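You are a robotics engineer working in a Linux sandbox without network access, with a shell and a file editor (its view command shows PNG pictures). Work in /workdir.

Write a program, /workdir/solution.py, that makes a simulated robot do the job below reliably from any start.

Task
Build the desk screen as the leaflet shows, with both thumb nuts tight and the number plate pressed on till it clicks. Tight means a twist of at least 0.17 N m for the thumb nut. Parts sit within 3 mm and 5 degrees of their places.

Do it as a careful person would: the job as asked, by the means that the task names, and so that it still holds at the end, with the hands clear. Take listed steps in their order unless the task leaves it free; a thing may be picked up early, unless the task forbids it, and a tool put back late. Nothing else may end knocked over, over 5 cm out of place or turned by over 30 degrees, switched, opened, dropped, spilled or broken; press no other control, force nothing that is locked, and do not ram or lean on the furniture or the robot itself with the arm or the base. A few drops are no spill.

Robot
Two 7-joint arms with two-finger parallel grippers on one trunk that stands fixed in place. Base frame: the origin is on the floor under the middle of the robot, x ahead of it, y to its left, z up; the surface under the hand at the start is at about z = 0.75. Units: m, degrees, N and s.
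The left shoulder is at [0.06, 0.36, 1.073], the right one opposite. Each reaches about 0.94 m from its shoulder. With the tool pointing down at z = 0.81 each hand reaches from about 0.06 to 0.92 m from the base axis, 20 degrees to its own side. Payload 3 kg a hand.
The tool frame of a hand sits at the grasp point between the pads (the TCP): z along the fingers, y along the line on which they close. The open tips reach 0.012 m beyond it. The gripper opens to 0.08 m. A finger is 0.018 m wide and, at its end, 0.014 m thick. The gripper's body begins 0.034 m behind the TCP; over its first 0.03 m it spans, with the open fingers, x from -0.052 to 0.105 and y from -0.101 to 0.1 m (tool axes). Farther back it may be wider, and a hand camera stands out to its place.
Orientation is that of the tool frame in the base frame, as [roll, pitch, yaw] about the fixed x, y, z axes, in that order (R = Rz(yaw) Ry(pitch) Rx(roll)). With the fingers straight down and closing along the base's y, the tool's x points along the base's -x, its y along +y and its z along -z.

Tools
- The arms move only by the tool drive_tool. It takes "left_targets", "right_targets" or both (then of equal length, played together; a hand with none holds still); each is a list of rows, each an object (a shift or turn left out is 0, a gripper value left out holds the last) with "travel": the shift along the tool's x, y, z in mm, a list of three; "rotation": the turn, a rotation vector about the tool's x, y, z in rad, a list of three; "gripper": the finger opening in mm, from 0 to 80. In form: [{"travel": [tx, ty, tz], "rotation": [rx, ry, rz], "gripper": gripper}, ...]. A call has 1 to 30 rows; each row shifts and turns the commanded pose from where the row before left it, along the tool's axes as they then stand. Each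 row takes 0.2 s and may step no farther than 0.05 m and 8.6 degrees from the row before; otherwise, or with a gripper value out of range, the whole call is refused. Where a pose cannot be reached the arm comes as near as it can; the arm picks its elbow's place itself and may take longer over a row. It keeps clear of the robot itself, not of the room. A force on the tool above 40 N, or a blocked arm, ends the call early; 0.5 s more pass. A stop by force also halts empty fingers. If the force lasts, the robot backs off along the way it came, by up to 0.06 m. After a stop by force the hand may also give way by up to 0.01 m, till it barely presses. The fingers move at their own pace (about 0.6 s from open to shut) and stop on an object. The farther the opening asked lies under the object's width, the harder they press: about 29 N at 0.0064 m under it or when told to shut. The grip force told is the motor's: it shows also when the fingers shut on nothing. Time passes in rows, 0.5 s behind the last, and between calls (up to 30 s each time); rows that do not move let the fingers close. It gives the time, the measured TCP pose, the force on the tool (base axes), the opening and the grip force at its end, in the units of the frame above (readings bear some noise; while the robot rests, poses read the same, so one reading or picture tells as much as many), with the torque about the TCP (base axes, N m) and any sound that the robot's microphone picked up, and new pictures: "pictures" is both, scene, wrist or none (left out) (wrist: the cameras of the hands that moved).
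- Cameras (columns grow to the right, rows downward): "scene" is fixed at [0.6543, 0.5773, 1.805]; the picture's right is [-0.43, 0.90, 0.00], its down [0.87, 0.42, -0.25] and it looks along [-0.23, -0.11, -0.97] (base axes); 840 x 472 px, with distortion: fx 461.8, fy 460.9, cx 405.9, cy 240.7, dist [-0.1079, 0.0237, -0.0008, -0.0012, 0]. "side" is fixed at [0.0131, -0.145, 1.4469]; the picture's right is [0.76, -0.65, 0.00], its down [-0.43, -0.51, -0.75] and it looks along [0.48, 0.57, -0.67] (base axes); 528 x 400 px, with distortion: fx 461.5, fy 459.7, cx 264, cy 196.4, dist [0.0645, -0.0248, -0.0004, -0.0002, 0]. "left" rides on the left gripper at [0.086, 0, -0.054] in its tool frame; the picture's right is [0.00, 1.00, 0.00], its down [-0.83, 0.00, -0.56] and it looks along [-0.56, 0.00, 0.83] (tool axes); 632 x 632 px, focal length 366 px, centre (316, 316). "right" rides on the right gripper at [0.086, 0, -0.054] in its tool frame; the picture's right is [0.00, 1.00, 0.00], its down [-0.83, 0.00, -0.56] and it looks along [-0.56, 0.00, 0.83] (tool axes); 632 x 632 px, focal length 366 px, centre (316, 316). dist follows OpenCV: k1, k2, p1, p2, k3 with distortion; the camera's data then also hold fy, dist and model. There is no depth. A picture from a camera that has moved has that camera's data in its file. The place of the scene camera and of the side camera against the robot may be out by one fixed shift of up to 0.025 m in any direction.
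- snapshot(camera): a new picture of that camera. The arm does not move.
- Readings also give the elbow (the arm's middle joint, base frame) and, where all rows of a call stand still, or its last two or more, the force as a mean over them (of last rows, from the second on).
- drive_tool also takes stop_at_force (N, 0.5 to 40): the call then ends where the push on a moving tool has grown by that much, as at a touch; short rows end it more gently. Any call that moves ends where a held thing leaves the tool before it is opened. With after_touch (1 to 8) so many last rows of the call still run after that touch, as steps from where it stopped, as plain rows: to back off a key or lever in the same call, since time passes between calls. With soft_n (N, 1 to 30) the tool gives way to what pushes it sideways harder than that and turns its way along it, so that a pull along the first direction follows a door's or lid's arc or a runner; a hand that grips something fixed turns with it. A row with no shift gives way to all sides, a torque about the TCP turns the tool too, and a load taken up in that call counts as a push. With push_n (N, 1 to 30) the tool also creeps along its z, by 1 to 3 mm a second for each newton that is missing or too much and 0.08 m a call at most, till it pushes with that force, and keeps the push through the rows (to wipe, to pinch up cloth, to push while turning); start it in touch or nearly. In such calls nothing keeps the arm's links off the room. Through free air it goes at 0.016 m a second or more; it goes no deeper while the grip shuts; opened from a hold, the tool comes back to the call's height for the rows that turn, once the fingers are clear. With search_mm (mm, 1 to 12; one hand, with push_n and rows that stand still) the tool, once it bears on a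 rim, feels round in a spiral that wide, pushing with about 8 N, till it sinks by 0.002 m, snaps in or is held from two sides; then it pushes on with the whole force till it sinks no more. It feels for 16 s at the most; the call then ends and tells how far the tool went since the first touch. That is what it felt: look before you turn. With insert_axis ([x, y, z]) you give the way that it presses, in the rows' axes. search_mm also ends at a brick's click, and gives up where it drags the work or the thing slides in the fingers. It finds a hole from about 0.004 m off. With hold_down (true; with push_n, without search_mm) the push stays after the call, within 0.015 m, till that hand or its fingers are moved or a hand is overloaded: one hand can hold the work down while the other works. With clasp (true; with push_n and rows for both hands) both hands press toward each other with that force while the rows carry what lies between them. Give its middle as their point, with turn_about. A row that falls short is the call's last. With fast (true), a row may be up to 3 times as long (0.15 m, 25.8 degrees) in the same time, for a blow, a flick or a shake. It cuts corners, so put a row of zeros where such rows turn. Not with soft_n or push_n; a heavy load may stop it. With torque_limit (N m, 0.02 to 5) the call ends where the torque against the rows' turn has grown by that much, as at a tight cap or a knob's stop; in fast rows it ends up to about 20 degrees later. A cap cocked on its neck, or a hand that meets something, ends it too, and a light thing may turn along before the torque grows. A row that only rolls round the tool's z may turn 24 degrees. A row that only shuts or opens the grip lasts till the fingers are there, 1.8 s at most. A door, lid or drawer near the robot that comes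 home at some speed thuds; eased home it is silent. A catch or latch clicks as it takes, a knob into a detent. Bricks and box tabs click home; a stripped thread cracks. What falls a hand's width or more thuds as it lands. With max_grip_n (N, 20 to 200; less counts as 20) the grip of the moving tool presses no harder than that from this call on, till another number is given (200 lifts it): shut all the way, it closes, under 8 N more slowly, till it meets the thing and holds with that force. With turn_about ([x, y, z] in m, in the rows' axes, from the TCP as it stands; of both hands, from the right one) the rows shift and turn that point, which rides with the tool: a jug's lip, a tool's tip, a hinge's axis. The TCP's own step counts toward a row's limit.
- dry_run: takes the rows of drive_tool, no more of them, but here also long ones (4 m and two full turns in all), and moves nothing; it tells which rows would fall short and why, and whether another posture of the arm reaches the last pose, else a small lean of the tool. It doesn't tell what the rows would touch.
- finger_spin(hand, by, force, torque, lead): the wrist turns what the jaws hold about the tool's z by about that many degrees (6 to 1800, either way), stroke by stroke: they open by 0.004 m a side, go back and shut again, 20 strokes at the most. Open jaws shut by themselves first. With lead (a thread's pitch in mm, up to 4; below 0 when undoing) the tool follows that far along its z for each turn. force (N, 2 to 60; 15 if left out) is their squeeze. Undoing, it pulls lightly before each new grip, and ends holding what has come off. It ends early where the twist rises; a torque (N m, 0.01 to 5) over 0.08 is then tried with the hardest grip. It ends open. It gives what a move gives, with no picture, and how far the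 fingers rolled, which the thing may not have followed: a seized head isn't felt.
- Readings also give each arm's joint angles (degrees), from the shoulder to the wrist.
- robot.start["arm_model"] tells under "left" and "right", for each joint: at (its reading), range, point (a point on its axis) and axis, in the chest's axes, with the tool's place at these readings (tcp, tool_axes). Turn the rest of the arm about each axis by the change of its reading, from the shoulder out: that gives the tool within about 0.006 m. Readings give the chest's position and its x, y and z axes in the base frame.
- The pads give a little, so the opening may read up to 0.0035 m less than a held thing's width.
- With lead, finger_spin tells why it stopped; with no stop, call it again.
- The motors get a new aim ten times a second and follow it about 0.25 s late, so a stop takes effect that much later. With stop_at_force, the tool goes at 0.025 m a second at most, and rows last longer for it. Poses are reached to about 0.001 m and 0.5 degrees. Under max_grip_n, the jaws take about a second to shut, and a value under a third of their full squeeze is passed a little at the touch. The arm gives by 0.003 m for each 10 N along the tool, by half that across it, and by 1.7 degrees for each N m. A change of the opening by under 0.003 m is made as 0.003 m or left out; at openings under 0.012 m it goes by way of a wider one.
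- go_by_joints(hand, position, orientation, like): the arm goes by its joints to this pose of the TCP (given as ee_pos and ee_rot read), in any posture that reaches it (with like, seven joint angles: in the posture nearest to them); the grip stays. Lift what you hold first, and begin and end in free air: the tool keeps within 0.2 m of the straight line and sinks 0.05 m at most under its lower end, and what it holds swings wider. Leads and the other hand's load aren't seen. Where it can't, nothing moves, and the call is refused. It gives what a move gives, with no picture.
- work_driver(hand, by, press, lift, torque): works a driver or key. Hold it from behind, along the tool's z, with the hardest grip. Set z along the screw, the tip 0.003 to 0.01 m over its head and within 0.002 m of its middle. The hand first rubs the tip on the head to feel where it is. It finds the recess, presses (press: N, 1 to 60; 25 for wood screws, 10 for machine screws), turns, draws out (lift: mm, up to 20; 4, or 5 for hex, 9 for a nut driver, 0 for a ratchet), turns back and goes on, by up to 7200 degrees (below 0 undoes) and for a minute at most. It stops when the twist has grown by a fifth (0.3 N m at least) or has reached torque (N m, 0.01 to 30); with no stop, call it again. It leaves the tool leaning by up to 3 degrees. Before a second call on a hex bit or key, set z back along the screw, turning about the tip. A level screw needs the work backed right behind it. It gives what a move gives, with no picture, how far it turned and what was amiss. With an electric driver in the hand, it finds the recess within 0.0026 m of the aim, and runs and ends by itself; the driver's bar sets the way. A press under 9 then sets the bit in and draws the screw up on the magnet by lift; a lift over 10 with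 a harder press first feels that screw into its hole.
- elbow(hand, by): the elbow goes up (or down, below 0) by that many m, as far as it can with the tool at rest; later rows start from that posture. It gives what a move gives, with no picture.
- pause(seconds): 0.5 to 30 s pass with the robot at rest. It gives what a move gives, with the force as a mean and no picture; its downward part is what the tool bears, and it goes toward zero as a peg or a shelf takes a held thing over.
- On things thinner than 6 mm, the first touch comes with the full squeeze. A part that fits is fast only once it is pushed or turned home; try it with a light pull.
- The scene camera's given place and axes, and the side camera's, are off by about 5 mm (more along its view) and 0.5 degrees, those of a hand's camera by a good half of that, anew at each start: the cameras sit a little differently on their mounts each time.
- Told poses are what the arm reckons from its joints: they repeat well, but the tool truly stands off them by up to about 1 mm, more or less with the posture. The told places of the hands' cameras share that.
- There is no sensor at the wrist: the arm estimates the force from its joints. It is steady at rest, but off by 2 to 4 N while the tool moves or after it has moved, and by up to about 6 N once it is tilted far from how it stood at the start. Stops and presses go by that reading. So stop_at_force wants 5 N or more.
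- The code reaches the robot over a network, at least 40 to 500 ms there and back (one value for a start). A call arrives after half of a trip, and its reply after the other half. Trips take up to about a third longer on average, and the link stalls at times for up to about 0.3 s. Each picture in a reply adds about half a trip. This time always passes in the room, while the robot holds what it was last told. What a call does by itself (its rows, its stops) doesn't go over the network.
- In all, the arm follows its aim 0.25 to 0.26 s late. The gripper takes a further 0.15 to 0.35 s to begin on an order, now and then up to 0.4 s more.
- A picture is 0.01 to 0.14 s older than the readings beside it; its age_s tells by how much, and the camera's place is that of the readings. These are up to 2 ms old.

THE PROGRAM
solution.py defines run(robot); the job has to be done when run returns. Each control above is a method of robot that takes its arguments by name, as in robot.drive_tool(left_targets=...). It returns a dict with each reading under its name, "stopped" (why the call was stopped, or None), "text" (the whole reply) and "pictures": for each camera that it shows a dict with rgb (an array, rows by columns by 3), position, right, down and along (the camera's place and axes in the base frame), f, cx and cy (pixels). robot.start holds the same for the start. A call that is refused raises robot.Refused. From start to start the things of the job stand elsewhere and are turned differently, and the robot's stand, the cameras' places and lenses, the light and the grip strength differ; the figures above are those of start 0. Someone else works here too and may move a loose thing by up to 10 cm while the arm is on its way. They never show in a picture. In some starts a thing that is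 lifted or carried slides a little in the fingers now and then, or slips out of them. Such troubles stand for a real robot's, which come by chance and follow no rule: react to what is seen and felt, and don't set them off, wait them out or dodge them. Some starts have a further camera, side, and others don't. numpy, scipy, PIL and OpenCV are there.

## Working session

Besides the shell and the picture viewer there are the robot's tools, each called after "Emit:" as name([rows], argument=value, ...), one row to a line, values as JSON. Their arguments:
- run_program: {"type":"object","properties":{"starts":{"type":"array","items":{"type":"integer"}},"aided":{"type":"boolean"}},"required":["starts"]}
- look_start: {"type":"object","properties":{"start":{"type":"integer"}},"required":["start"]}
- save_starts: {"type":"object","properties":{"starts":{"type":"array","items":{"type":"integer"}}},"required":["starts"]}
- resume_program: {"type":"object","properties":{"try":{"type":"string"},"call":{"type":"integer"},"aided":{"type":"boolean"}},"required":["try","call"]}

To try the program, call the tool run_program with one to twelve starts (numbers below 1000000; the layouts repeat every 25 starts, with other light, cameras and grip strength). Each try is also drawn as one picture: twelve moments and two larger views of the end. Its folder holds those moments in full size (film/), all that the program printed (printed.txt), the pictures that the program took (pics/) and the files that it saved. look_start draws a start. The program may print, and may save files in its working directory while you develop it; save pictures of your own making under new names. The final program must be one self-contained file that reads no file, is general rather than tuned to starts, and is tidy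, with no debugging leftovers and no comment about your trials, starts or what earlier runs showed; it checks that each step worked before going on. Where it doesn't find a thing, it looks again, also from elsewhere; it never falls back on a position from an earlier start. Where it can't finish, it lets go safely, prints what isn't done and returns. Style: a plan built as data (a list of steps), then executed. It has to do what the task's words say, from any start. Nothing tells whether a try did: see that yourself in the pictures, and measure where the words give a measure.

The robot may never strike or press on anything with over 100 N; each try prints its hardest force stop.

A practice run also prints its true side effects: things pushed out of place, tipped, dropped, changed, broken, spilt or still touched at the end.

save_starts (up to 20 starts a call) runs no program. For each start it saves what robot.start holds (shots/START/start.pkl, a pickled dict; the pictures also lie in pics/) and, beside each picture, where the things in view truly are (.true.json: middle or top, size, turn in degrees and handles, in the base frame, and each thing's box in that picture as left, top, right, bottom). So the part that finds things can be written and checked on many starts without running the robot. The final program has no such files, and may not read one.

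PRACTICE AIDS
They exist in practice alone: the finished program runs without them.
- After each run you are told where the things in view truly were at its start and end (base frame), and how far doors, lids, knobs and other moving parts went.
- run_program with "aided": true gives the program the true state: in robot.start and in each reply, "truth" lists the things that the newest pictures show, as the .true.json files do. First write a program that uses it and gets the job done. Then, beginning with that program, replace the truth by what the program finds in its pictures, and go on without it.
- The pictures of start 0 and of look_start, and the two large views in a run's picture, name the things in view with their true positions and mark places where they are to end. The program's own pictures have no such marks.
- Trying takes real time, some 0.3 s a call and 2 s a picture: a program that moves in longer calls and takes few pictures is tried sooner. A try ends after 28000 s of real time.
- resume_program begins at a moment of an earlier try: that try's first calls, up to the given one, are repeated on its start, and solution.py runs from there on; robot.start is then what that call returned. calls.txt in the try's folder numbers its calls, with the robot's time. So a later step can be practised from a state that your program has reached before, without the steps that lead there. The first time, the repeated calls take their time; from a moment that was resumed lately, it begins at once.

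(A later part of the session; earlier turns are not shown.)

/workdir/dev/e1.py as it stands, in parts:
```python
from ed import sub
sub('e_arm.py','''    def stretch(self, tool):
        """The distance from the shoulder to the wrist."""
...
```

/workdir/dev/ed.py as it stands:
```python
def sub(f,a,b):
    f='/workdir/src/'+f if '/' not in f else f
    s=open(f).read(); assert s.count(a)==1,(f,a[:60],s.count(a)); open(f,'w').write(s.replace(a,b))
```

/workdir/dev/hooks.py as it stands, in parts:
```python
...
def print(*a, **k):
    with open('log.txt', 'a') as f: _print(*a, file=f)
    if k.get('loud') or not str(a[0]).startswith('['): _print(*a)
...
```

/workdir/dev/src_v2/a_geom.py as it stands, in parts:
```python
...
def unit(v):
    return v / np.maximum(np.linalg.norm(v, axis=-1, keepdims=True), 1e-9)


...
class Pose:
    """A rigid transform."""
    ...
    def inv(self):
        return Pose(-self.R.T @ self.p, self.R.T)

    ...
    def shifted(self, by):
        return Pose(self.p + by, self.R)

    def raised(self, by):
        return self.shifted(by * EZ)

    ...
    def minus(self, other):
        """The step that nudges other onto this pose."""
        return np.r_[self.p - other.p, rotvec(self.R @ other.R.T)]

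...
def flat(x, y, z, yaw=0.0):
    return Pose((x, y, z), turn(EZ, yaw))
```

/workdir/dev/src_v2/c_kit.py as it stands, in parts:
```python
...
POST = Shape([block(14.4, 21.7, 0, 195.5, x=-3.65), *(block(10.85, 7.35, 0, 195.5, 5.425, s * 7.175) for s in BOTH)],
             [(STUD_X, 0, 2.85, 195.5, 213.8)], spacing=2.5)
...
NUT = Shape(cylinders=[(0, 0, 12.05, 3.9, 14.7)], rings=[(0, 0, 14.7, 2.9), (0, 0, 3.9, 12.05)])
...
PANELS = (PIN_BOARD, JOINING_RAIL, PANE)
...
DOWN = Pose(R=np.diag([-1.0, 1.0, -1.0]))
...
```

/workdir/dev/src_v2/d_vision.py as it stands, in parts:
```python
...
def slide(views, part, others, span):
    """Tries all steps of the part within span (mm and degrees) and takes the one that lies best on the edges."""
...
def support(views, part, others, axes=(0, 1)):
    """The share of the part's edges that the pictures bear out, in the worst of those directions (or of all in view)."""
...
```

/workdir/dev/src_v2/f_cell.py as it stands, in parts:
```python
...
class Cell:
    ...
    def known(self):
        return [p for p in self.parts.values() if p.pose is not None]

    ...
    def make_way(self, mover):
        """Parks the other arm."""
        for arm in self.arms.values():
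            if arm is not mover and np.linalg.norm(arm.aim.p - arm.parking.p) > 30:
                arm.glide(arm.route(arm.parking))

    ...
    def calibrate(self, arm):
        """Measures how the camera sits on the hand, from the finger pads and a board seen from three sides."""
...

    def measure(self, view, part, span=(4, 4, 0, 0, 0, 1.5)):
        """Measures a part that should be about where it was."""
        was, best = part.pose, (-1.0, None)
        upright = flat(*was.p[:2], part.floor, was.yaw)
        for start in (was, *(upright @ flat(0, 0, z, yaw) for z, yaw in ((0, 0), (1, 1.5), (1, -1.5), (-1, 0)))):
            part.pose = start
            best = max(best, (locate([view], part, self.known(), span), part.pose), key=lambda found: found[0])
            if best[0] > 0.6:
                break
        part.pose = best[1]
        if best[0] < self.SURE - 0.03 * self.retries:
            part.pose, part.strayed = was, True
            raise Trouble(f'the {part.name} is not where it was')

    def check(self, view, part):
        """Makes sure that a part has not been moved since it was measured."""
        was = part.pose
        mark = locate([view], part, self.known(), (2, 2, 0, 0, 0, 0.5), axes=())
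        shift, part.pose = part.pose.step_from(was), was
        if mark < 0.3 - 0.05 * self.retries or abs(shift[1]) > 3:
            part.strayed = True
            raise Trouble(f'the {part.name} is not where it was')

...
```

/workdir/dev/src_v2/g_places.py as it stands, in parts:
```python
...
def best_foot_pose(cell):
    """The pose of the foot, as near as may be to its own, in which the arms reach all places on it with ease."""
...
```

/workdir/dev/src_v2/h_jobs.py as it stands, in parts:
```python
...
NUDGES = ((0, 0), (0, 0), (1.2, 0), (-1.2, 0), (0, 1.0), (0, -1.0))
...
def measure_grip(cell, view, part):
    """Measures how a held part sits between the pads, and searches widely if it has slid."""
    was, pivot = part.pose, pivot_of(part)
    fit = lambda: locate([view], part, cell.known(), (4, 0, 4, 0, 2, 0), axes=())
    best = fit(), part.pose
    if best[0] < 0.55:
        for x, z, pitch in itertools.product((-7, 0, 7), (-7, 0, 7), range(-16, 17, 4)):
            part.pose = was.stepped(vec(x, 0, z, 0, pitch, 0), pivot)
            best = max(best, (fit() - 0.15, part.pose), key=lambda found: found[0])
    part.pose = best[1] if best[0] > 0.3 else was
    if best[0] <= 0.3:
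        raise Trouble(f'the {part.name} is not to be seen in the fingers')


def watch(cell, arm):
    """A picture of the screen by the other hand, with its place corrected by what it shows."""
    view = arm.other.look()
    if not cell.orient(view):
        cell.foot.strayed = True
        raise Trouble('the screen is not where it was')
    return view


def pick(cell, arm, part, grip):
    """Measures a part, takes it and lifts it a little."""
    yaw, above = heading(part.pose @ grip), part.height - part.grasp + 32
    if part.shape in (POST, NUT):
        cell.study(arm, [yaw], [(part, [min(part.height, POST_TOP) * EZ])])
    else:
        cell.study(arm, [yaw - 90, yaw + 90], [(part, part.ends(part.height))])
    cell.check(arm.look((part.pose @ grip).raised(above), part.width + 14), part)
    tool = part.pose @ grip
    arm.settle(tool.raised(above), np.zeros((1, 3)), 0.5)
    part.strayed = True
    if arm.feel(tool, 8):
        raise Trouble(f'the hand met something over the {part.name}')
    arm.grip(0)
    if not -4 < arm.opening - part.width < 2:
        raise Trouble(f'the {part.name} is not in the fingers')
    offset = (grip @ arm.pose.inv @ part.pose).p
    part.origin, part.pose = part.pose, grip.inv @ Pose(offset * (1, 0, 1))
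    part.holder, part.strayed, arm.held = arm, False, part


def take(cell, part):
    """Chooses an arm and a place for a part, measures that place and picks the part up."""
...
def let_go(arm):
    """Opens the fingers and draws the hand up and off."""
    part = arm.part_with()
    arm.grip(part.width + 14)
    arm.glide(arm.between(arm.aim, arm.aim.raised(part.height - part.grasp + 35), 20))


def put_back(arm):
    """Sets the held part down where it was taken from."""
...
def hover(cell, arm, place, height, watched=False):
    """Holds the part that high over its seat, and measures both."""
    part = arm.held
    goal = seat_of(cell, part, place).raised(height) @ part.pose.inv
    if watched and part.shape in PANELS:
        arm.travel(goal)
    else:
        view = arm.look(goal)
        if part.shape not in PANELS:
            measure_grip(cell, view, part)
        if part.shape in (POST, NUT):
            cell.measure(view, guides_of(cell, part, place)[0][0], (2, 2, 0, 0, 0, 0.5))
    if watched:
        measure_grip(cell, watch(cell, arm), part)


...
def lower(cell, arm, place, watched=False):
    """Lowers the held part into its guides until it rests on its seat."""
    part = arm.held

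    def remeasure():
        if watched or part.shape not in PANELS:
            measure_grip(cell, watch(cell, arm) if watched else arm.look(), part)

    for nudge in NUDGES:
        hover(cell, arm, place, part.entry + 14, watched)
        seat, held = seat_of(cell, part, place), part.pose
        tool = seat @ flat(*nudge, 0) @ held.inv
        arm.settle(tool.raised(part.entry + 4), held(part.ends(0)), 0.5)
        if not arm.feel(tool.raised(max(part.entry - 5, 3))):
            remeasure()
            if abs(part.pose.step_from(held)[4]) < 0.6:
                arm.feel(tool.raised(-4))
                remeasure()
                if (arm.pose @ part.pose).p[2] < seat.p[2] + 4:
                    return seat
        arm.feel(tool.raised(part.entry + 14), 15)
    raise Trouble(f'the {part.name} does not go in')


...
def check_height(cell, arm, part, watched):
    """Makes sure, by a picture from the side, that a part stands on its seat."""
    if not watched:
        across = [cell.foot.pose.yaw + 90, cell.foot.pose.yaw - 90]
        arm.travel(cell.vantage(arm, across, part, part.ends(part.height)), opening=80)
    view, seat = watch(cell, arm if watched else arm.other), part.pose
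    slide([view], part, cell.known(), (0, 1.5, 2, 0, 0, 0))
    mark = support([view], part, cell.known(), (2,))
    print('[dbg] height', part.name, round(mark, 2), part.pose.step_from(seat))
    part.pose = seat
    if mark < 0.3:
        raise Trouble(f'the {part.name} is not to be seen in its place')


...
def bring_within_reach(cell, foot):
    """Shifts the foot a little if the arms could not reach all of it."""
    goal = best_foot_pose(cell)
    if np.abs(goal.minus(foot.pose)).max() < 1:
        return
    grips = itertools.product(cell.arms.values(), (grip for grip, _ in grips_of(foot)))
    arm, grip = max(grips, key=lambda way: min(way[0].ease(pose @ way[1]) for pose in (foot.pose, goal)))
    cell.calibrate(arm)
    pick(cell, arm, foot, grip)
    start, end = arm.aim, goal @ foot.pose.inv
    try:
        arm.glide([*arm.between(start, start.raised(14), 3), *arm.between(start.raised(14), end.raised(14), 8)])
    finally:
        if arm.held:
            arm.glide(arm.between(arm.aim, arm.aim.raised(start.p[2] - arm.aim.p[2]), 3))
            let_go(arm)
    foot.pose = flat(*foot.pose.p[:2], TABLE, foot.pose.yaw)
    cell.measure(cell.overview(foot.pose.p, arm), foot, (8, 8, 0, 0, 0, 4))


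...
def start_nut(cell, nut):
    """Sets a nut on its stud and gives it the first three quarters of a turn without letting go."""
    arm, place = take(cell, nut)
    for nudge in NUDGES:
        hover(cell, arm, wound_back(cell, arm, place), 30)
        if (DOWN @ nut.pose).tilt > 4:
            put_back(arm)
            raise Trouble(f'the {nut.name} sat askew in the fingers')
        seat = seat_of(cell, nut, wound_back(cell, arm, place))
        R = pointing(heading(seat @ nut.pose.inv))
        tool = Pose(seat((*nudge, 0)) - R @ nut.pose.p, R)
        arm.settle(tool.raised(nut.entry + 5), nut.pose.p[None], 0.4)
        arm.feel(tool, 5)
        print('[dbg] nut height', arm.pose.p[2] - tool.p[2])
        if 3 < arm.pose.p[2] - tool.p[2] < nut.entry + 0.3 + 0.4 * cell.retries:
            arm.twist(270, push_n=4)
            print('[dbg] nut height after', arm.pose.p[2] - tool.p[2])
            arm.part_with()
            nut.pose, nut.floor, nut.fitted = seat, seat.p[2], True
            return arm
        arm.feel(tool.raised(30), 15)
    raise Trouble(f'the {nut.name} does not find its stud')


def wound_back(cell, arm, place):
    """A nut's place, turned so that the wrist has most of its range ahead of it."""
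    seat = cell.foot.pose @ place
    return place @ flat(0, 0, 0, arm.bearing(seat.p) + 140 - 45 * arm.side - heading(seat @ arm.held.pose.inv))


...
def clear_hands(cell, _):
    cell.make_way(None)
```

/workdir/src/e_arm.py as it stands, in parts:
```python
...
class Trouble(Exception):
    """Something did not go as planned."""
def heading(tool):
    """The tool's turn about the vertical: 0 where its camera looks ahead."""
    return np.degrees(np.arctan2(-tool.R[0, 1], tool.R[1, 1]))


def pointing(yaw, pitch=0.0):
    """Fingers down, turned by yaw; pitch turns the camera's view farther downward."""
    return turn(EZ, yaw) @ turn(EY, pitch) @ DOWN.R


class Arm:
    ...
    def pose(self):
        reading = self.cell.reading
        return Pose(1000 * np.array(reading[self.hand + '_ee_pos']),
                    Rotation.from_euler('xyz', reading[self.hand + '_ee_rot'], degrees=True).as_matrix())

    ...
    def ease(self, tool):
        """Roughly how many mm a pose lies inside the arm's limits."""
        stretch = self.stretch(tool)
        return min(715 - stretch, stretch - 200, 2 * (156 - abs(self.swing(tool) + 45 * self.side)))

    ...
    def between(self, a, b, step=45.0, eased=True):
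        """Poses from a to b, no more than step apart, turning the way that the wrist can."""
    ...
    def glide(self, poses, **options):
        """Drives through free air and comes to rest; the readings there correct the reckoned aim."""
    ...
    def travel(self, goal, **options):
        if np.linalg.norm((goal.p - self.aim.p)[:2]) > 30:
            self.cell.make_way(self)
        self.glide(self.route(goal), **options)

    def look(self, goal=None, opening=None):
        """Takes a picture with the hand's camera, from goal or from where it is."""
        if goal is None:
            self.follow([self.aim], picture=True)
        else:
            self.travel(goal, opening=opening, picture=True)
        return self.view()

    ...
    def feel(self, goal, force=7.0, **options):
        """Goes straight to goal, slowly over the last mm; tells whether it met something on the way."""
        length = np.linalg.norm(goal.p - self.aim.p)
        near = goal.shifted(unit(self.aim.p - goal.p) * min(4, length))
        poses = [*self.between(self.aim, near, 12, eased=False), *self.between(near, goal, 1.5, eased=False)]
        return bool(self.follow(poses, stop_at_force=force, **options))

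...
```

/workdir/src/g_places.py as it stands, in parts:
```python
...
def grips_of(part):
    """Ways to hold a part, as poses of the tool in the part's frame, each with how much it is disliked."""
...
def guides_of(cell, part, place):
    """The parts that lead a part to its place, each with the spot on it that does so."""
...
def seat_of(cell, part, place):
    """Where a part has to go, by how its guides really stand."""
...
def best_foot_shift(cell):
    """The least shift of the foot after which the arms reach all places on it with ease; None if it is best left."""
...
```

```bash
cd /workdir && cat > dev/e2.py <<'EOF'
from ed import sub
sub('e_arm.py',"near = goal.shifted(unit(self.aim.p - goal.p) * min(4, length))","near = goal.shifted(unit(self.aim.p - goal.p) * min(10, length))")
sub('f_cell.py','''    def measure(self, view, part, span=(4, 4, 0, 0, 0, 1.5)):''','''    def measure(self, view, part, span=(4, 4, 0, 0, 0, 1.5), sure=SURE):''')
sub('f_cell.py','''        if best[0] < self.SURE - 0.03 * self.retries:''','''        if best[0] < sure - 0.03 * self.retries:''')
sub('f_cell.py','''(2, 2, 0, 0, 0, 0.5), axes=())
''','''(2, 2, 0, 0, 0, 0.5), axes=(1,))
''')
sub('h_jobs.py','''    """Measures how a held part sits between the pads, and searches widely if it has slid."""
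''','''    """Measures how a held part sits between the pads, searching widely if it has slid; tells whether it was seen."""
''')
sub('h_jobs.py','''    part.pose = best[1] if best[0] > 0.3 else was
    if best[0] <= 0.3:
        raise Trouble(f'the {part.name} is not to be seen in the fingers')
''','''    part.pose = best[1] if best[0] > 0.3 else was
    return best[0] > 0.3


def has_slid(cell, view, nut):
    """Whether a held nut sits otherwise than it was taken."""
    was = nut.pose
    slide([view], nut, cell.known(), (0, 0, 6, 0, 0, 0))
    mark, moved = support([view], nut, cell.known(), ()), np.linalg.norm(nut.pose.p - was.p)
    print('[dbg] nut slid', round(mark, 2), nut.pose.p - was.p)
    nut.pose = was
    return mark < 0.2 or moved > 1.5 + 0.3 * cell.retries
''')
sub('h_jobs.py','''    offset = (grip @ arm.pose.inv @ part.pose).p
    part.origin, part.pose = part.pose, grip.inv @ Pose(offset * (1, 0, 1))
''','''    part.origin, part.pose = part.pose, Pose(arm.pose.inv(tool.p) * (1, 0, 1)) @ grip.inv
''')
sub('h_jobs.py','''    if watched and part.shape in PANELS:
        arm.travel(goal)
    else:
        view = arm.look(goal)
        if part.shape not in PANELS:
            measure_grip(cell, view, part)
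        if part.shape in (POST, NUT):
            cell.measure(view, guides_of(cell, part, place)[0][0], (2, 2, 0, 0, 0, 0.5))
    if watched:
        measure_grip(cell, watch(cell, arm), part)
''','''    seen = []
    if part.shape in PANELS:
        arm.travel(goal)
    else:
        seen.append(measure_grip(cell, arm.look(goal), part))
    if part.shape is POST:
        cell.measure(arm.last_view, cell.foot, (2, 2, 0, 0, 0, 0.5))
    if watched:
        seen.append(measure_grip(cell, watch(cell, arm), part))
    if seen and not any(seen) and cell.retries < 2:
        raise Trouble(f'the {part.name} is not to be seen in the fingers')
''')
sub('h_jobs.py','''    def remeasure():
        if watched or part.shape not in PANELS:
            measure_grip(cell, watch(cell, arm) if watched else arm.look(), part)

''','''    def remeasure():
        if watched or part.shape not in PANELS:
            measure_grip(cell, watch(cell, arm) if watched else arm.look(), part)

    def seated(within):
        return (arm.pose @ part.pose).p[2] < seat.p[2] + within

''')
sub('h_jobs.py','''                arm.feel(tool.raised(-4))
                remeasure()
                if (arm.pose @ part.pose).p[2] < seat.p[2] + 4:
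                    return seat
''','''                if not (arm.feel(tool.raised(-4)) and seated(1.5)):
                    remeasure()
                if seated(4):
                    return seat
''')
sub('h_jobs.py','''    if mark < 0.3:
        raise Trouble(f'the {part.name} is not to be seen in its place')''','''    if mark < 0.3 - 0.04 * cell.retries:
        raise Trouble(f'the {part.name} is not to be seen in its place')''')
sub('h_jobs.py','''    goal = best_foot_pose(cell)
    if np.abs(goal.minus(foot.pose)).max() < 1:
        return
    grips = itertools.product(cell.arms.values(), (grip for grip, _ in grips_of(foot)))
    arm, grip = max(grips, key=lambda way: min(way[0].ease(pose @ way[1]) for pose in (foot.pose, goal)))
    cell.calibrate(arm)
    pick(cell, arm, foot, grip)
    start, end = arm.aim, goal @ foot.pose.inv
    try:
        arm.glide([*arm.between(start, start.raised(14), 3), *arm.between(start.raised(14), end.raised(14), 8)])
    finally:
        if arm.held:
            arm.glide(arm.between(arm.aim, arm.aim.raised(start.p[2] - arm.aim.p[2]), 3))
            let_go(arm)
''','''    cell.make_way(None)
    shift = best_foot_shift(cell)
    if shift is None:
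        return
    arm = shift.arm
    cell.calibrate(arm)
    pick(cell, arm, foot, shift.grip)
    start, end = arm.aim, shift.place @ foot.pose.inv
    try:
        arm.glide([*arm.between(start, start.raised(10), 3), *arm.between(start.raised(10), end.raised(10), 8)])
    finally:
        if arm.held:
            arm.feel(arm.aim.raised(start.p[2] - arm.aim.p[2]), 15)
            let_go(arm)
''')
sub('h_jobs.py','''    arm, place = take(cell, nut)
    for nudge in NUDGES:
        hover(cell, arm, wound_back(cell, arm, place), 30)
        if (DOWN @ nut.pose).tilt > 4:
            put_back(arm)
            raise Trouble(f'the {nut.name} sat askew in the fingers')
        seat = seat_of(cell, nut, wound_back(cell, arm, place))
        R = pointing(heading(seat @ nut.pose.inv))
        tool = Pose(seat((*nudge, 0)) - R @ nut.pose.p, R)
''','''    arm, place = take(cell, nut)
    place = wound_back(cell, arm, place)
    for nudge in NUDGES:
        view = arm.look(seat_of(cell, nut, place).raised(30) @ nut.pose.inv)
        if has_slid(cell, view, nut):
            break
        cell.measure(view, guides_of(cell, nut, place)[0][0], (2, 2, 0, 0, 0, 0.5), sure=0.33)
        seat = seat_of(cell, nut, place)
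        tool = seat @ flat(*nudge, 0) @ nut.pose.inv
''')
sub('h_jobs.py','''        arm.feel(tool.raised(30), 15)
    raise Trouble(f'the {nut.name} does not find its stud')''','''        arm.feel(tool.raised(30), 15)
    put_back(arm)
    raise Trouble(f'the {nut.name} has to be taken anew')''')
sub('h_jobs.py','''nut.entry + 0.3 + 0.4 * cell.retries''','''nut.entry + 0.4 + 0.2 * cell.retries''')
EOF
cd dev && python3 e2.py && cd .. && dev/mk.sh && sed -n '/^def lower/,/^def leave/p' src/h_jobs.py
```

```text
1749 solution.py
def lower(cell, arm, place, watched=False):
    """Lowers the held part into its guides until it rests on its seat."""
    part = arm.held

    def remeasure():
        if watched or part.shape not in PANELS:
            measure_grip(cell, watch(cell, arm) if watched else arm.look(), part)

    def seated(within):
        return (arm.pose @ part.pose).p[2] < seat.p[2] + within

    for nudge in NUDGES:
        hover(cell, arm, place, part.entry + 14, watched)
        seat, held = seat_of(cell, part, place), part.pose
        tool = seat @ flat(*nudge, 0) @ held.inv
        arm.settle(tool.raised(part.entry + 4), held(part.ends(0)), 0.5)
        if not arm.feel(tool.raised(max(part.entry - 5, 3))):
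            remeasure()
            if abs(part.pose.step_from(held)[4]) < 0.6:
                if not (arm.feel(tool.raised(-4)) and seated(1.5)):
                    remeasure()
                if seated(4):
                    return seat
        arm.feel(tool.raised(part.entry + 14), 15)
    raise Trouble(f'the {part.name} does not go in')


def leave_fitted(arm, seat):
```

Emit:
run_program(starts=[26,27,28,29,30,31,32,33,34,35,36,9], aided=true)

```text
start 26: the program ran to its end; ended at 1064 s after 253 calls; force stops 0; side effects: none; picture: runs/020_start26/film.png
truly, at the start (base frame, m): screen foot middle [0.476, 0.405, 0.769], turned -12.0 degrees; grooved post middle [0.515, 0.248, 0.862], turned -95.0 degrees; grooved post middle [0.594, 0.241, 0.862], turned -5.0 degrees; pin board middle [0.461, 0.825, 0.804], turned -10.0 degrees; joining rail middle [0.443, 0.721, 0.782], turned -10.0 degrees; frosted pane middle [0.452, 0.77, 0.787], turned -10.0 degrees; top rail middle [0.476, 0.151, 0.777], turned -5.0 degrees; thumb nut middle [0.46, 0.199, 0.779], turned -95.0 degrees; thumb nut middle [0.55, 0.192, 0.78], turned -95.0 degrees; number plate middle [0.4, 0.257, 0.792], turned -5.0 degrees; fittings board middle [0.481, 0.205, 0.761], turned -95.0 degrees
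truly, at the end (base frame, m): screen foot middle [0.477, 0.422, 0.769], turned -18.0 degrees; grooved post middle [0.334, 0.467, 0.87], turned -19.0 degrees; grooved post middle [0.619, 0.376, 0.87], turned 161.0 degrees; pin board middle [0.477, 0.422, 0.838], turned -17.0 degrees; joining rail middle [0.477, 0.422, 0.893], turned -18.0 degrees; frosted pane middle [0.477, 0.422, 0.927], turned -18.0 degrees; top rail middle [0.476, 0.422, 0.963], turned -17.0 degrees; thumb nut middle [0.623, 0.375, 0.975], turned 74.0 degrees; thumb nut middle [0.33, 0.468, 0.975], turned 7.0 degrees; number plate middle [0.476, 0.422, 0.988], turned -18.0 degrees
While trying to lay the top rail over the studs: the top rail slipped out of the fingers
While trying to screw the second thumb nut tight: the second thumb nut is not where it was
The desk screen is built.

start 27: the program ran to its end; ended at 1115 s after 243 calls; force stops 0; side effects: none; picture: runs/020_start27/film.png
truly, at the start (base frame, m): screen foot middle [0.513, 0.466, 0.769], turned -19.0 degrees; grooved post middle [0.57, 0.146, 0.862], turned -100.0 degrees; grooved post middle [0.649, 0.132, 0.862], turned -10.0 degrees; pin board middle [0.503, 0.8, 0.804], turned 13.0 degrees; joining rail middle [0.526, 0.697, 0.782], turned 13.0 degrees; frosted pane middle [0.515, 0.746, 0.787], turned 13.0 degrees; top rail middle [0.523, 0.053, 0.777], turned -10.0 degrees; thumb nut middle [0.512, 0.103, 0.779], turned -100.0 degrees; thumb nut middle [0.601, 0.087, 0.78], turned -100.0 degrees; number plate middle [0.457, 0.166, 0.792], turned -10.0 degrees; fittings board middle [0.533, 0.107, 0.761], turned -100.0 degrees; panel stand middle [0.514, 0.751, 0.761], turned -77.0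 degrees
truly, at the end (base frame, m): screen foot middle [0.513, 0.466, 0.769], turned -19.0 degrees; grooved post middle [0.372, 0.515, 0.87], turned -20.0 degrees; grooved post middle [0.655, 0.419, 0.87], turned 160.0 degrees; pin board middle [0.513, 0.467, 0.838], turned -19.0 degrees; joining rail middle [0.513, 0.467, 0.893], turned -19.0 degrees; frosted pane middle [0.514, 0.467, 0.927], turned -19.0 degrees; top rail middle [0.514, 0.467, 0.963], turned -18.0 degrees; thumb nut middle [0.659, 0.418, 0.976], turned 82.0 degrees; thumb nut middle [0.368, 0.516, 0.976], turned 19.0 degrees; number plate middle [0.514, 0.467, 0.988], turned -19.0 degrees
truly, parts that move: light switch rocker turns from -7 (shut) to 7 (open) degrees: 7 at the start, 7 to 7 on the way, 7 at the end
While trying to screw the second thumb nut tight: the second thumb nut has to be taken anew
The desk screen is built.

start 28: the program ran to its end; ended at 1120 s after 251 calls; force stops 0; side effects: none; picture: runs/020_start28/film.png
truly, at the start (base frame, m): screen foot middle [0.452, 0.082, 0.769], turned 107.0 degrees; grooved post middle [0.637, -0.226, 0.862], turned -98.0 degrees; grooved post middle [0.716, -0.237, 0.862], turned -8.0 degrees; pin board middle [0.521, 0.462, 0.804], turned 17.0 degrees; joining rail middle [0.551, 0.362, 0.782], turned 17.0 degrees; frosted pane middle [0.537, 0.41, 0.787], turned 17.0 degrees; top rail middle [0.593, -0.32, 0.777], turned -8.0 degrees; thumb nut middle [0.58, -0.271, 0.779], turned -98.0 degrees; thumb nut middle [0.669, -0.284, 0.78], turned -98.0 degrees; number plate middle [0.523, -0.209, 0.792], turned -8.0 degrees; fittings board middle [0.601, -0.266, 0.761], turned -98.0 degrees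; screen leaflet middle [0.825, 0.33, 0.883], turned -90.0 degrees; panel stand middle [0.535, 0.414, 0.761], turned -73.0 degrees
truly, at the end (base frame, m): screen foot middle [0.453, 0.082, 0.769], turned 119.0 degrees; grooved post middle [0.379, 0.213, 0.869], turned -62.0 degrees; grooved post middle [0.526, -0.049, 0.869], turned 118.0 degrees; pin board middle [0.453, 0.082, 0.838], turned -61.0 degrees; joining rail middle [0.452, 0.082, 0.893], turned -61.0 degrees; frosted pane middle [0.452, 0.082, 0.927], turned -61.0 degrees; top rail middle [0.453, 0.083, 0.963], turned 119.0 degrees; thumb nut middle [0.528, -0.052, 0.975], turned 164.0 degrees; thumb nut middle [0.377, 0.216, 0.975], turned 90.0 degrees; number plate middle [0.453, 0.083, 0.988], turned -61.0 degrees; panel stand middle [0.535, 0.414, 0.761], turned -73.0 degrees
truly, parts that move: light switch rocker turns from -7 (shut) to 7 (open) degrees: 7 at the start, 7 to 7 on the way, 7 at the end
The desk screen is built.

start 29: the program ran to its end; ended at 1016 s after 245 calls; force stops 0; side effects: none; picture: runs/020_start29/film.png
truly, at the start (base frame, m): screen foot middle [0.528, 0.347, 0.769], turned 3.0 degrees; grooved post middle [0.576, 0.128, 0.862], turned -111.0 degrees; grooved post middle [0.651, 0.099, 0.862], turned -21.0 degrees; pin board middle [0.534, 0.779, 0.804], turned -2.0 degrees; joining rail middle [0.531, 0.674, 0.782], turned -2.0 degrees; frosted pane middle [0.533, 0.724, 0.787], turned -2.0 degrees; top rail middle [0.512, 0.046, 0.777], turned -21.0 degrees; thumb nut middle [0.51, 0.097, 0.779], turned -111.0 degrees; thumb nut middle [0.594, 0.064, 0.78], turned -111.0 degrees; number plate middle [0.469, 0.17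, 0.792], turned -21.0 degrees; fittings board middle [0.532, 0.097, 0.761], turned -111.0 degrees; panel stand middle [0.533, 0.729, 0.761], turned -92.0 degrees
truly, at the end (base frame, m): screen foot middle [0.528, 0.347, 0.769], turned 3.0 degrees; grooved post middle [0.677, 0.356, 0.87], turned -178.0 degrees; grooved post middle [0.378, 0.338, 0.87], turned 2.0 degrees; pin board middle [0.528, 0.347, 0.838], turned 3.0 degrees; joining rail middle [0.528, 0.347, 0.893], turned 3.0 degrees; frosted pane middle [0.528, 0.347, 0.927], turned 3.0 degrees; top rail middle [0.527, 0.347, 0.963], turned 3.0 degrees; thumb nut middle [0.374, 0.339, 0.975], turned -22.0 degrees; thumb nut middle [0.681, 0.356, 0.975], turned 67.0 degrees; number plate middle [0.527, 0.347, 0.988], turned 3.0 degrees
truly, parts that move: light switch rocker turns from -7 (shut) to 7 (open) degrees: 7 at the start, 7 to 7 on the way, 7 at the end
While trying to screw the first thumb nut tight: the first thumb nut is not where it was
The desk screen is built.

start 30: the program ran to its end; ended at 1003 s after 224 calls; force stops 0; side effects: none; picture: runs/020_start30/film.png
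truly, at the start (base frame, m): screen foot middle [0.563, 0.325, 0.769], turned 174.0 degrees; grooved post middle [0.481, 0.147, 0.862], turned -83.0 degrees; grooved post middle [0.56, 0.156, 0.862], turned 7.0 degrees; pin board middle [0.485, 0.653, 0.804], turned -22.0 degrees; joining rail middle [0.446, 0.555, 0.782], turned -22.0 degrees; frosted pane middle [0.465, 0.602, 0.787], turned -22.0 degrees; top rail middle [0.462, 0.044, 0.777], turned 7.0 degrees; thumb nut middle [0.437, 0.088, 0.779], turned -83.0 degrees; thumb nut middle [0.526, 0.098, 0.78], turned -83.0 degrees; number plate middle [0.366, 0.134, 0.792], turned 7.0 degrees; fittings board middle [0.456, 0.098, 0.761], turned -83.0 degrees; light switch rocker middle [0.885, 0.1, 1.193], turned to 7.0 degrees (shut -7.0, open 7.0); panel stand middle [0.467, 0.607, 0.761], turned -112.0 degrees
truly, at the end (base frame, m): screen foot middle [0.563, 0.325, 0.769], turned 174.0 degrees; grooved post middle [0.414, 0.34, 0.869], turned -7.0 degrees; grooved post middle [0.712, 0.311, 0.869], turned 173.0 degrees; pin board middle [0.563, 0.325, 0.838], turned -6.0 degrees; joining rail middle [0.563, 0.325, 0.893], turned -6.0 degrees; frosted pane middle [0.563, 0.325, 0.927], turned -6.0 degrees; top rail middle [0.562, 0.326, 0.963], turned -5.0 degrees; thumb nut middle [0.716, 0.31, 0.975], turned 97.0 degrees; thumb nut middle [0.41, 0.34, 0.975], turned -23.0 degrees; number plate middle [0.562, 0.326, 0.988], turned -6.0 degrees; panel stand middle [0.467, 0.607, 0.761], turned -112.0 degrees
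truly, parts that move: light switch rocker turns from -7 (shut) to 7 (open) degrees: 7 at the start, 7 to 7 on the way, 7 at the end
The desk screen is built.

start 31: the program ran to its end; ended at 1088 s after 237 calls; force stops 0; side effects: none; picture: runs/020_start31/film.png
truly, at the start (base frame, m): screen foot middle [0.554, 0.376, 0.769], turned -168.0 degrees; grooved post middle [0.529, 0.179, 0.862], turned -101.0 degrees; grooved post middle [0.607, 0.163, 0.862], turned -11.0 degrees; pin board middle [0.445, 0.729, 0.804], turned -1.0 degrees; joining rail middle [0.443, 0.624, 0.782], turned -1.0 degrees; frosted pane middle [0.444, 0.674, 0.787], turned -1.0 degrees; top rail middle [0.479, 0.087, 0.777], turned -11.0 degrees; thumb nut middle [0.469, 0.137, 0.779], turned -101.0 degrees; thumb nut middle [0.557, 0.119, 0.78], turned -101.0 degrees; number plate middle [0.416, 0.201, 0.792], turned -11.0 degrees; fittings board middle [0.49, 0.141, 0.761], turned -101.0 degrees; panel stand middle [0.444, 0.679, 0.761], turned -91.0 degrees
truly, at the end (base frame, m): screen foot middle [0.554, 0.376, 0.769], turned -168.0 degrees; grooved post middle [0.407, 0.346, 0.869], turned 11.0 degrees; grooved post middle [0.701, 0.406, 0.869], turned -170.0 degrees; pin board middle [0.554, 0.376, 0.838], turned 12.0 degrees; joining rail middle [0.554, 0.376, 0.893], turned 12.0 degrees; frosted pane middle [0.554, 0.376, 0.927], turned 12.0 degrees; top rail middle [0.554, 0.376, 0.963], turned 12.0 degrees; thumb nut middle [0.705, 0.407, 0.975], turned 92.0 degrees; thumb nut middle [0.403, 0.345, 0.975], turned -20.0 degrees; number plate middle [0.554, 0.376, 0.988], turned 12.0 degrees; panel stand middle [0.444, 0.679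, 0.761], turned -91.0 degrees
The desk screen is built.

start 32: the program ran to its end; ended at 459 s after 134 calls; force stops 0; side effects: none; picture: runs/020_start32/film.png
truly, at the start (base frame, m): screen foot middle [0.516, 0.427, 0.769], turned 35.0 degrees; grooved post middle [0.537, 0.148, 0.862], turned -74.0 degrees; grooved post middle [0.614, 0.17, 0.862], turned 16.0 degrees; pin board middle [0.488, 0.797, 0.804], turned 24.0 degrees; joining rail middle [0.53, 0.701, 0.782], turned 24.0 degrees; frosted pane middle [0.51, 0.747, 0.787], turned 24.0 degrees; top rail middle [0.535, 0.044, 0.777], turned 16.0 degrees; thumb nut middle [0.503, 0.083, 0.779], turned -74.0 degrees; thumb nut middle [0.59, 0.108, 0.78], turned -74.0 degrees; number plate middle [0.426, 0.117, 0.792], turned 16.0 degrees; fittings board middle [0.52, 0.097, 0.761], turned -74.0 degrees; panel stand middle [0.508, 0.752, 0.761], turned -66.0 degrees; screen leaflet middle [0.808, 0.638, 0.883], turned -89.0 degrees
truly, at the end (base frame, m): screen foot middle [0.516, 0.427, 0.769], turned 35.0 degrees; grooved post middle [0.392, 0.34, 0.87], turned 35.0 degrees; grooved post middle [0.639, 0.514, 0.87], turned -145.0 degrees; pin board middle [0.516, 0.428, 0.838], turned 35.0 degrees; joining rail middle [0.516, 0.428, 0.893], turned 35.0 degrees; frosted pane middle [0.513, 0.426, 0.927], turned 35.0 degrees; top rail middle [0.535, 0.044, 0.777], turned 16.0 degrees; thumb nut middle [0.503, 0.083, 0.779], turned -74.0 degrees; thumb nut middle [0.59, 0.108, 0.78], turned -74.0 degrees; number plate middle [0.426, 0.117, 0.792], turned 16.0 degrees
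While trying to slide the frosted pane into the joining rail: the frosted pane is not to be seen in the fingers
While trying to slide the frosted pane into the joining rail: the frosted pane is not to be seen in the fingers
While trying to slide the frosted pane into the joining rail: the frosted pane slipped out of the fingers
While trying to slide the frosted pane into the joining rail: there is no room to take the frosted pane
While trying to slide the frosted pane into the joining rail: there is no room to take the frosted pane
While trying to slide the frosted pane into the joining rail: there is no room to take the frosted pane
Not done: slide the frosted pane into the joining rail; lay the top rail over the studs; screw the first thumb nut tight; screw the second thumb nut tight; press the number plate on till it clicks

start 33: the program ran to its end; ended at 1146 s after 287 calls; force stops 0; side effects: none; picture: runs/020_start33/film.png
truly, at the start (base frame, m): screen foot middle [0.533, 0.094, 0.769], turned -143.0 degrees; grooved post middle [0.658, -0.185, 0.862], turned -110.0 degrees; grooved post middle [0.733, -0.212, 0.862], turned -20.0 degrees; pin board middle [0.499, 0.428, 0.804], turned -6.0 degrees; joining rail middle [0.488, 0.324, 0.782], turned -6.0 degrees; frosted pane middle [0.493, 0.374, 0.787], turned -6.0 degrees; top rail middle [0.596, -0.269, 0.777], turned -20.0 degrees; thumb nut middle [0.593, -0.218, 0.779], turned -110.0 degrees; thumb nut middle [0.678, -0.249, 0.78], turned -110.0 degrees; number plate middle [0.55, -0.147, 0.792], turned -20.0 degrees; fittings board middle [0.615, -0.218, 0.761], turned -110.0 degrees; panel stand middle [0.494, 0.379, 0.761], turned -96.0 degrees; screen leaflet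 middle [0.825, 0.33, 0.883], turned -90.0 degrees; light switch rocker middle [0.935, -0.25, 1.193], turned to 7.0 degrees (shut -7.0, open 7.0)
truly, at the end (base frame, m): screen foot middle [0.504, 0.064, 0.769], turned -155.0 degrees; grooved post middle [0.64, 0.127, 0.87], turned -156.0 degrees; grooved post middle [0.368, -0.001, 0.87], turned 25.0 degrees; pin board middle [0.504, 0.063, 0.838], turned 25.0 degrees; joining rail middle [0.504, 0.063, 0.893], turned 25.0 degrees; frosted pane middle [0.504, 0.063, 0.927], turned 25.0 degrees; top rail middle [0.504, 0.063, 0.963], turned 25.0 degrees; thumb nut middle [0.644, 0.128, 0.976], turned 1.0 degrees; thumb nut middle [0.364, -0.003, 0.976], turned 104.0 degrees; number plate middle [0.504, 0.063, 0.988], turned 25.0 degrees; panel stand middle [0.494, 0.379, 0.761], turned -96.0 degrees
truly, parts that move: light switch rocker turns from -7 (shut) to 7 (open) degrees: 7 at the start, 7 to 7 on the way, 7 at the end
The desk screen is built.

start 34: the program ran to its end; ended at 1395 s after 307 calls; force stops 1, the hardest at 40 N; side effects: none; picture: runs/020_start34/film.png
truly, at the start (base frame, m): screen foot middle [0.747, -0.042, 0.769], turned -32.0 degrees; grooved post middle [0.597, -0.111, 0.862], turned -140.0 degrees; grooved post middle [0.648, -0.172, 0.862], turned -50.0 degrees; pin board middle [0.879, 0.25, 0.804], turned -25.0 degrees; joining rail middle [0.834, 0.155, 0.782], turned -25.0 degrees; frosted pane middle [0.856, 0.201, 0.787], turned -25.0 degrees; top rail middle [0.501, -0.152, 0.777], turned -50.0 degrees; thumb nut middle [0.524, -0.107, 0.779], turned -140.0 degrees; thumb nut middle [0.582, -0.175, 0.78], turned -140.0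 degrees; number plate middle [0.523, -0.023, 0.792], turned -50.0 degrees; light switch rocker middle [0.802, -0.449, 1.193], turned to 7.0 degrees (shut -7.0, open 7.0); fittings board middle [0.543, -0.117, 0.761], turned -140.0 degrees
truly, at the end (base frame, m): screen foot middle [0.702, -0.042, 0.769], turned -49.0 degrees; grooved post middle [0.604, 0.072, 0.869], turned -51.0 degrees; grooved post middle [0.799, -0.156, 0.87], turned 129.0 degrees; pin board middle [0.702, -0.042, 0.838], turned -49.0 degrees; joining rail middle [0.702, -0.042, 0.893], turned -49.0 degrees; frosted pane middle [0.702, -0.042, 0.927], turned -49.0 degrees; top rail middle [0.702, -0.042, 0.963], turned -49.0 degrees; thumb nut middle [0.802, -0.159, 0.975], turned -80.0 degrees; thumb nut middle [0.602, 0.075, 0.975], turned -73.0 degrees; number plate middle [0.702, -0.042, 0.988], turned -50.0 degrees
truly, parts that move: light switch rocker turns from -7 (shut) to 7 (open) degrees: 7 at the start, 7 to 7 on the way, 7 at the end
While trying to stand the first post in its socket: the left arm cannot reach its aim
The desk screen is built.

start 35: the program ran to its end; ended at 1025 s after 234 calls; force stops 0; side effects: none; picture: runs/020_start35/film.png
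truly, at the start (base frame, m): screen foot middle [0.478, 0.068, 0.769], turned 24.0 degrees; grooved post middle [0.621, -0.15, 0.862], turned -91.0 degrees; grooved post middle [0.701, -0.151, 0.862], turned -1.0 degrees; pin board middle [0.438, 0.452, 0.804], turned 6.0 degrees; joining rail middle [0.448, 0.348, 0.782], turned 6.0 degrees; frosted pane middle [0.443, 0.398, 0.787], turned 6.0 degrees; top rail middle [0.59, -0.249, 0.777], turned -1.0 degrees; thumb nut middle [0.57, -0.202, 0.779], turned -91.0 degrees; thumb nut middle [0.66, -0.203, 0.78], turned -91.0 degrees; number plate middle [0.506, -0.148, 0.792], turned -1.0 degrees; screen leaflet middle [0.775, 0.38, 0.883], turned -90.0 degrees; light switch rocker middle [0.885, -0.2, 1.193], turned to 7.0 degrees (shut -7.0, open 7.0); fittings board middle [0.59, -0.194, 0.761], turned -91.0 degrees; panel stand middle [0.443, 0.402, 0.761], turned -84.0 degrees
truly, at the end (base frame, m): screen foot middle [0.478, 0.068, 0.769], turned 24.0 degrees; grooved post middle [0.615, 0.128, 0.87], turned -157.0 degrees; grooved post middle [0.341, 0.007, 0.87], turned 23.0 degrees; pin board middle [0.478, 0.068, 0.838], turned 24.0 degrees; joining rail middle [0.478, 0.068, 0.893], turned 24.0 degrees; frosted pane middle [0.478, 0.068, 0.927], turned 24.0 degrees; top rail middle [0.478, 0.068, 0.963], turned 24.0 degrees; thumb nut middle [0.337, 0.006, 0.975], turned 130.0 degrees; thumb nut middle [0.618, 0.13, 0.975], turned -171.0 degrees; number plate middle [0.478, 0.068, 0.988], turned 24.0 degrees; panel stand middle [0.443, 0.402, 0.761], turned -84.0 degrees
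truly, parts that move: light switch rocker turns from -7 (shut) to 7 (open) degrees: 7 at the start, 7 to 7 on the way, 7 at the end
The desk screen is built.

start 36: the program ran to its end; ended at 1297 s after 338 calls; force stops 0; side effects: none; picture: runs/020_start36/film.png
truly, at the start (base frame, m): screen foot middle [0.557, 0.086, 0.769], turned 156.0 degrees; grooved post middle [0.663, -0.161, 0.862], turned -110.0 degrees; grooved post middle [0.738, -0.189, 0.862], turned -20.0 degrees; pin board middle [0.554, 0.479, 0.804], turned -9.0 degrees; joining rail middle [0.537, 0.375, 0.782], turned -9.0 degrees; frosted pane middle [0.545, 0.424, 0.787], turned -9.0 degrees; top rail middle [0.601, -0.245, 0.777], turned -20.0 degrees; thumb nut middle [0.598, -0.194, 0.779], turned -110.0 degrees; thumb nut middle [0.683, -0.225, 0.78], turned -110.0 degrees; number plate middle [0.555, -0.122, 0.792], turned -20.0 degrees; fittings board middle [0.62, -0.193, 0.761], turned -110.0 degrees; panel stand middle [0.546, 0.429, 0.761], turned -99.0 degrees; light switch rocker middle [0.985, -0.2, 1.193], turned to 7.0 degrees (shut -7.0, open 7.0)
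truly, at the end (base frame, m): screen foot middle [0.557, 0.086, 0.769], turned 156.0 degrees; grooved post middle [0.693, 0.025, 0.87], turned 155.0 degrees; grooved post middle [0.42, 0.148, 0.87], turned -25.0 degrees; pin board middle [0.557, 0.086, 0.838], turned -24.0 degrees; joining rail middle [0.557, 0.086, 0.893], turned -24.0 degrees; frosted pane middle [0.557, 0.086, 0.927], turned -24.0 degrees; top rail middle [0.557, 0.086, 0.963], turned -24.0 degrees; thumb nut middle [0.417, 0.15, 0.975], turned 133.0 degrees; thumb nut middle [0.697, 0.023, 0.975], turned 145.0 degrees; number plate middle [0.557, 0.086, 0.988], turned -24.0 degrees; panel stand middle [0.546, 0.429, 0.761], turned -100.0 degrees
truly, parts that move: light switch rocker turns from -7 (shut) to 7 (open) degrees: 7 at the start, 7 to 7 on the way, 7 at the end
While trying to stand the second post in its socket: the second post does not go in
While trying to stand the second post in its socket: the second post does not go in
The desk screen is built.

start 9: the program ran to its end; ended at 1285 s after 311 calls; force stops 1, the hardest at 56 N; side effects: none; picture: runs/020_start9/film.png
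truly, at the start (base frame, m): screen foot middle [0.747, -0.042, 0.769], turned -32.0 degrees; grooved post middle [0.597, -0.111, 0.862], turned -140.0 degrees; grooved post middle [0.648, -0.172, 0.862], turned -50.0 degrees; pin board middle [0.879, 0.25, 0.804], turned -25.0 degrees; joining rail middle [0.834, 0.155, 0.782], turned -25.0 degrees; frosted pane middle [0.856, 0.201, 0.787], turned -25.0 degrees; top rail middle [0.501, -0.152, 0.777], turned -50.0 degrees; thumb nut middle [0.524, -0.107, 0.779], turned -140.0 degrees; thumb nut middle [0.582, -0.175, 0.78], turned -140.0 degrees; number plate middle [0.523, -0.023, 0.792], turned -50.0 degrees; fittings board middle [0.543, -0.117, 0.761], turned -140.0 degrees; light switch rocker middle [0.802, -0.449, 1.193], turned to 7.0 degrees (shut -7.0, open 7.0); panel stand middle [0.858, 0.205, 0.761], turned -115.0 degrees
truly, at the end (base frame, m): screen foot middle [0.703, -0.044, 0.769], turned -49.0 degrees; grooved post middle [0.605, 0.07, 0.869], turned -50.0 degrees; grooved post middle [0.801, -0.158, 0.869], turned 129.0 degrees; pin board middle [0.702, -0.044, 0.838], turned -49.0 degrees; joining rail middle [0.702, -0.044, 0.893], turned -49.0 degrees; frosted pane middle [0.703, -0.044, 0.927], turned -49.0 degrees; top rail middle [0.704, -0.044, 0.963], turned -49.0 degrees; thumb nut middle [0.803, -0.161, 0.975], turned -80.0 degrees; thumb nut middle [0.602, 0.073, 0.975], turned -42.0 degrees; number plate middle [0.704, -0.044, 0.988], turned -49.0 degrees
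truly, parts that move: light switch rocker turns from -7 (shut) to 7 (open) degrees: 7 at the start, 7 to 7 on the way, 7 at the end
While trying to stand the first post in its socket: the left arm cannot reach its aim
The desk screen is built.
```

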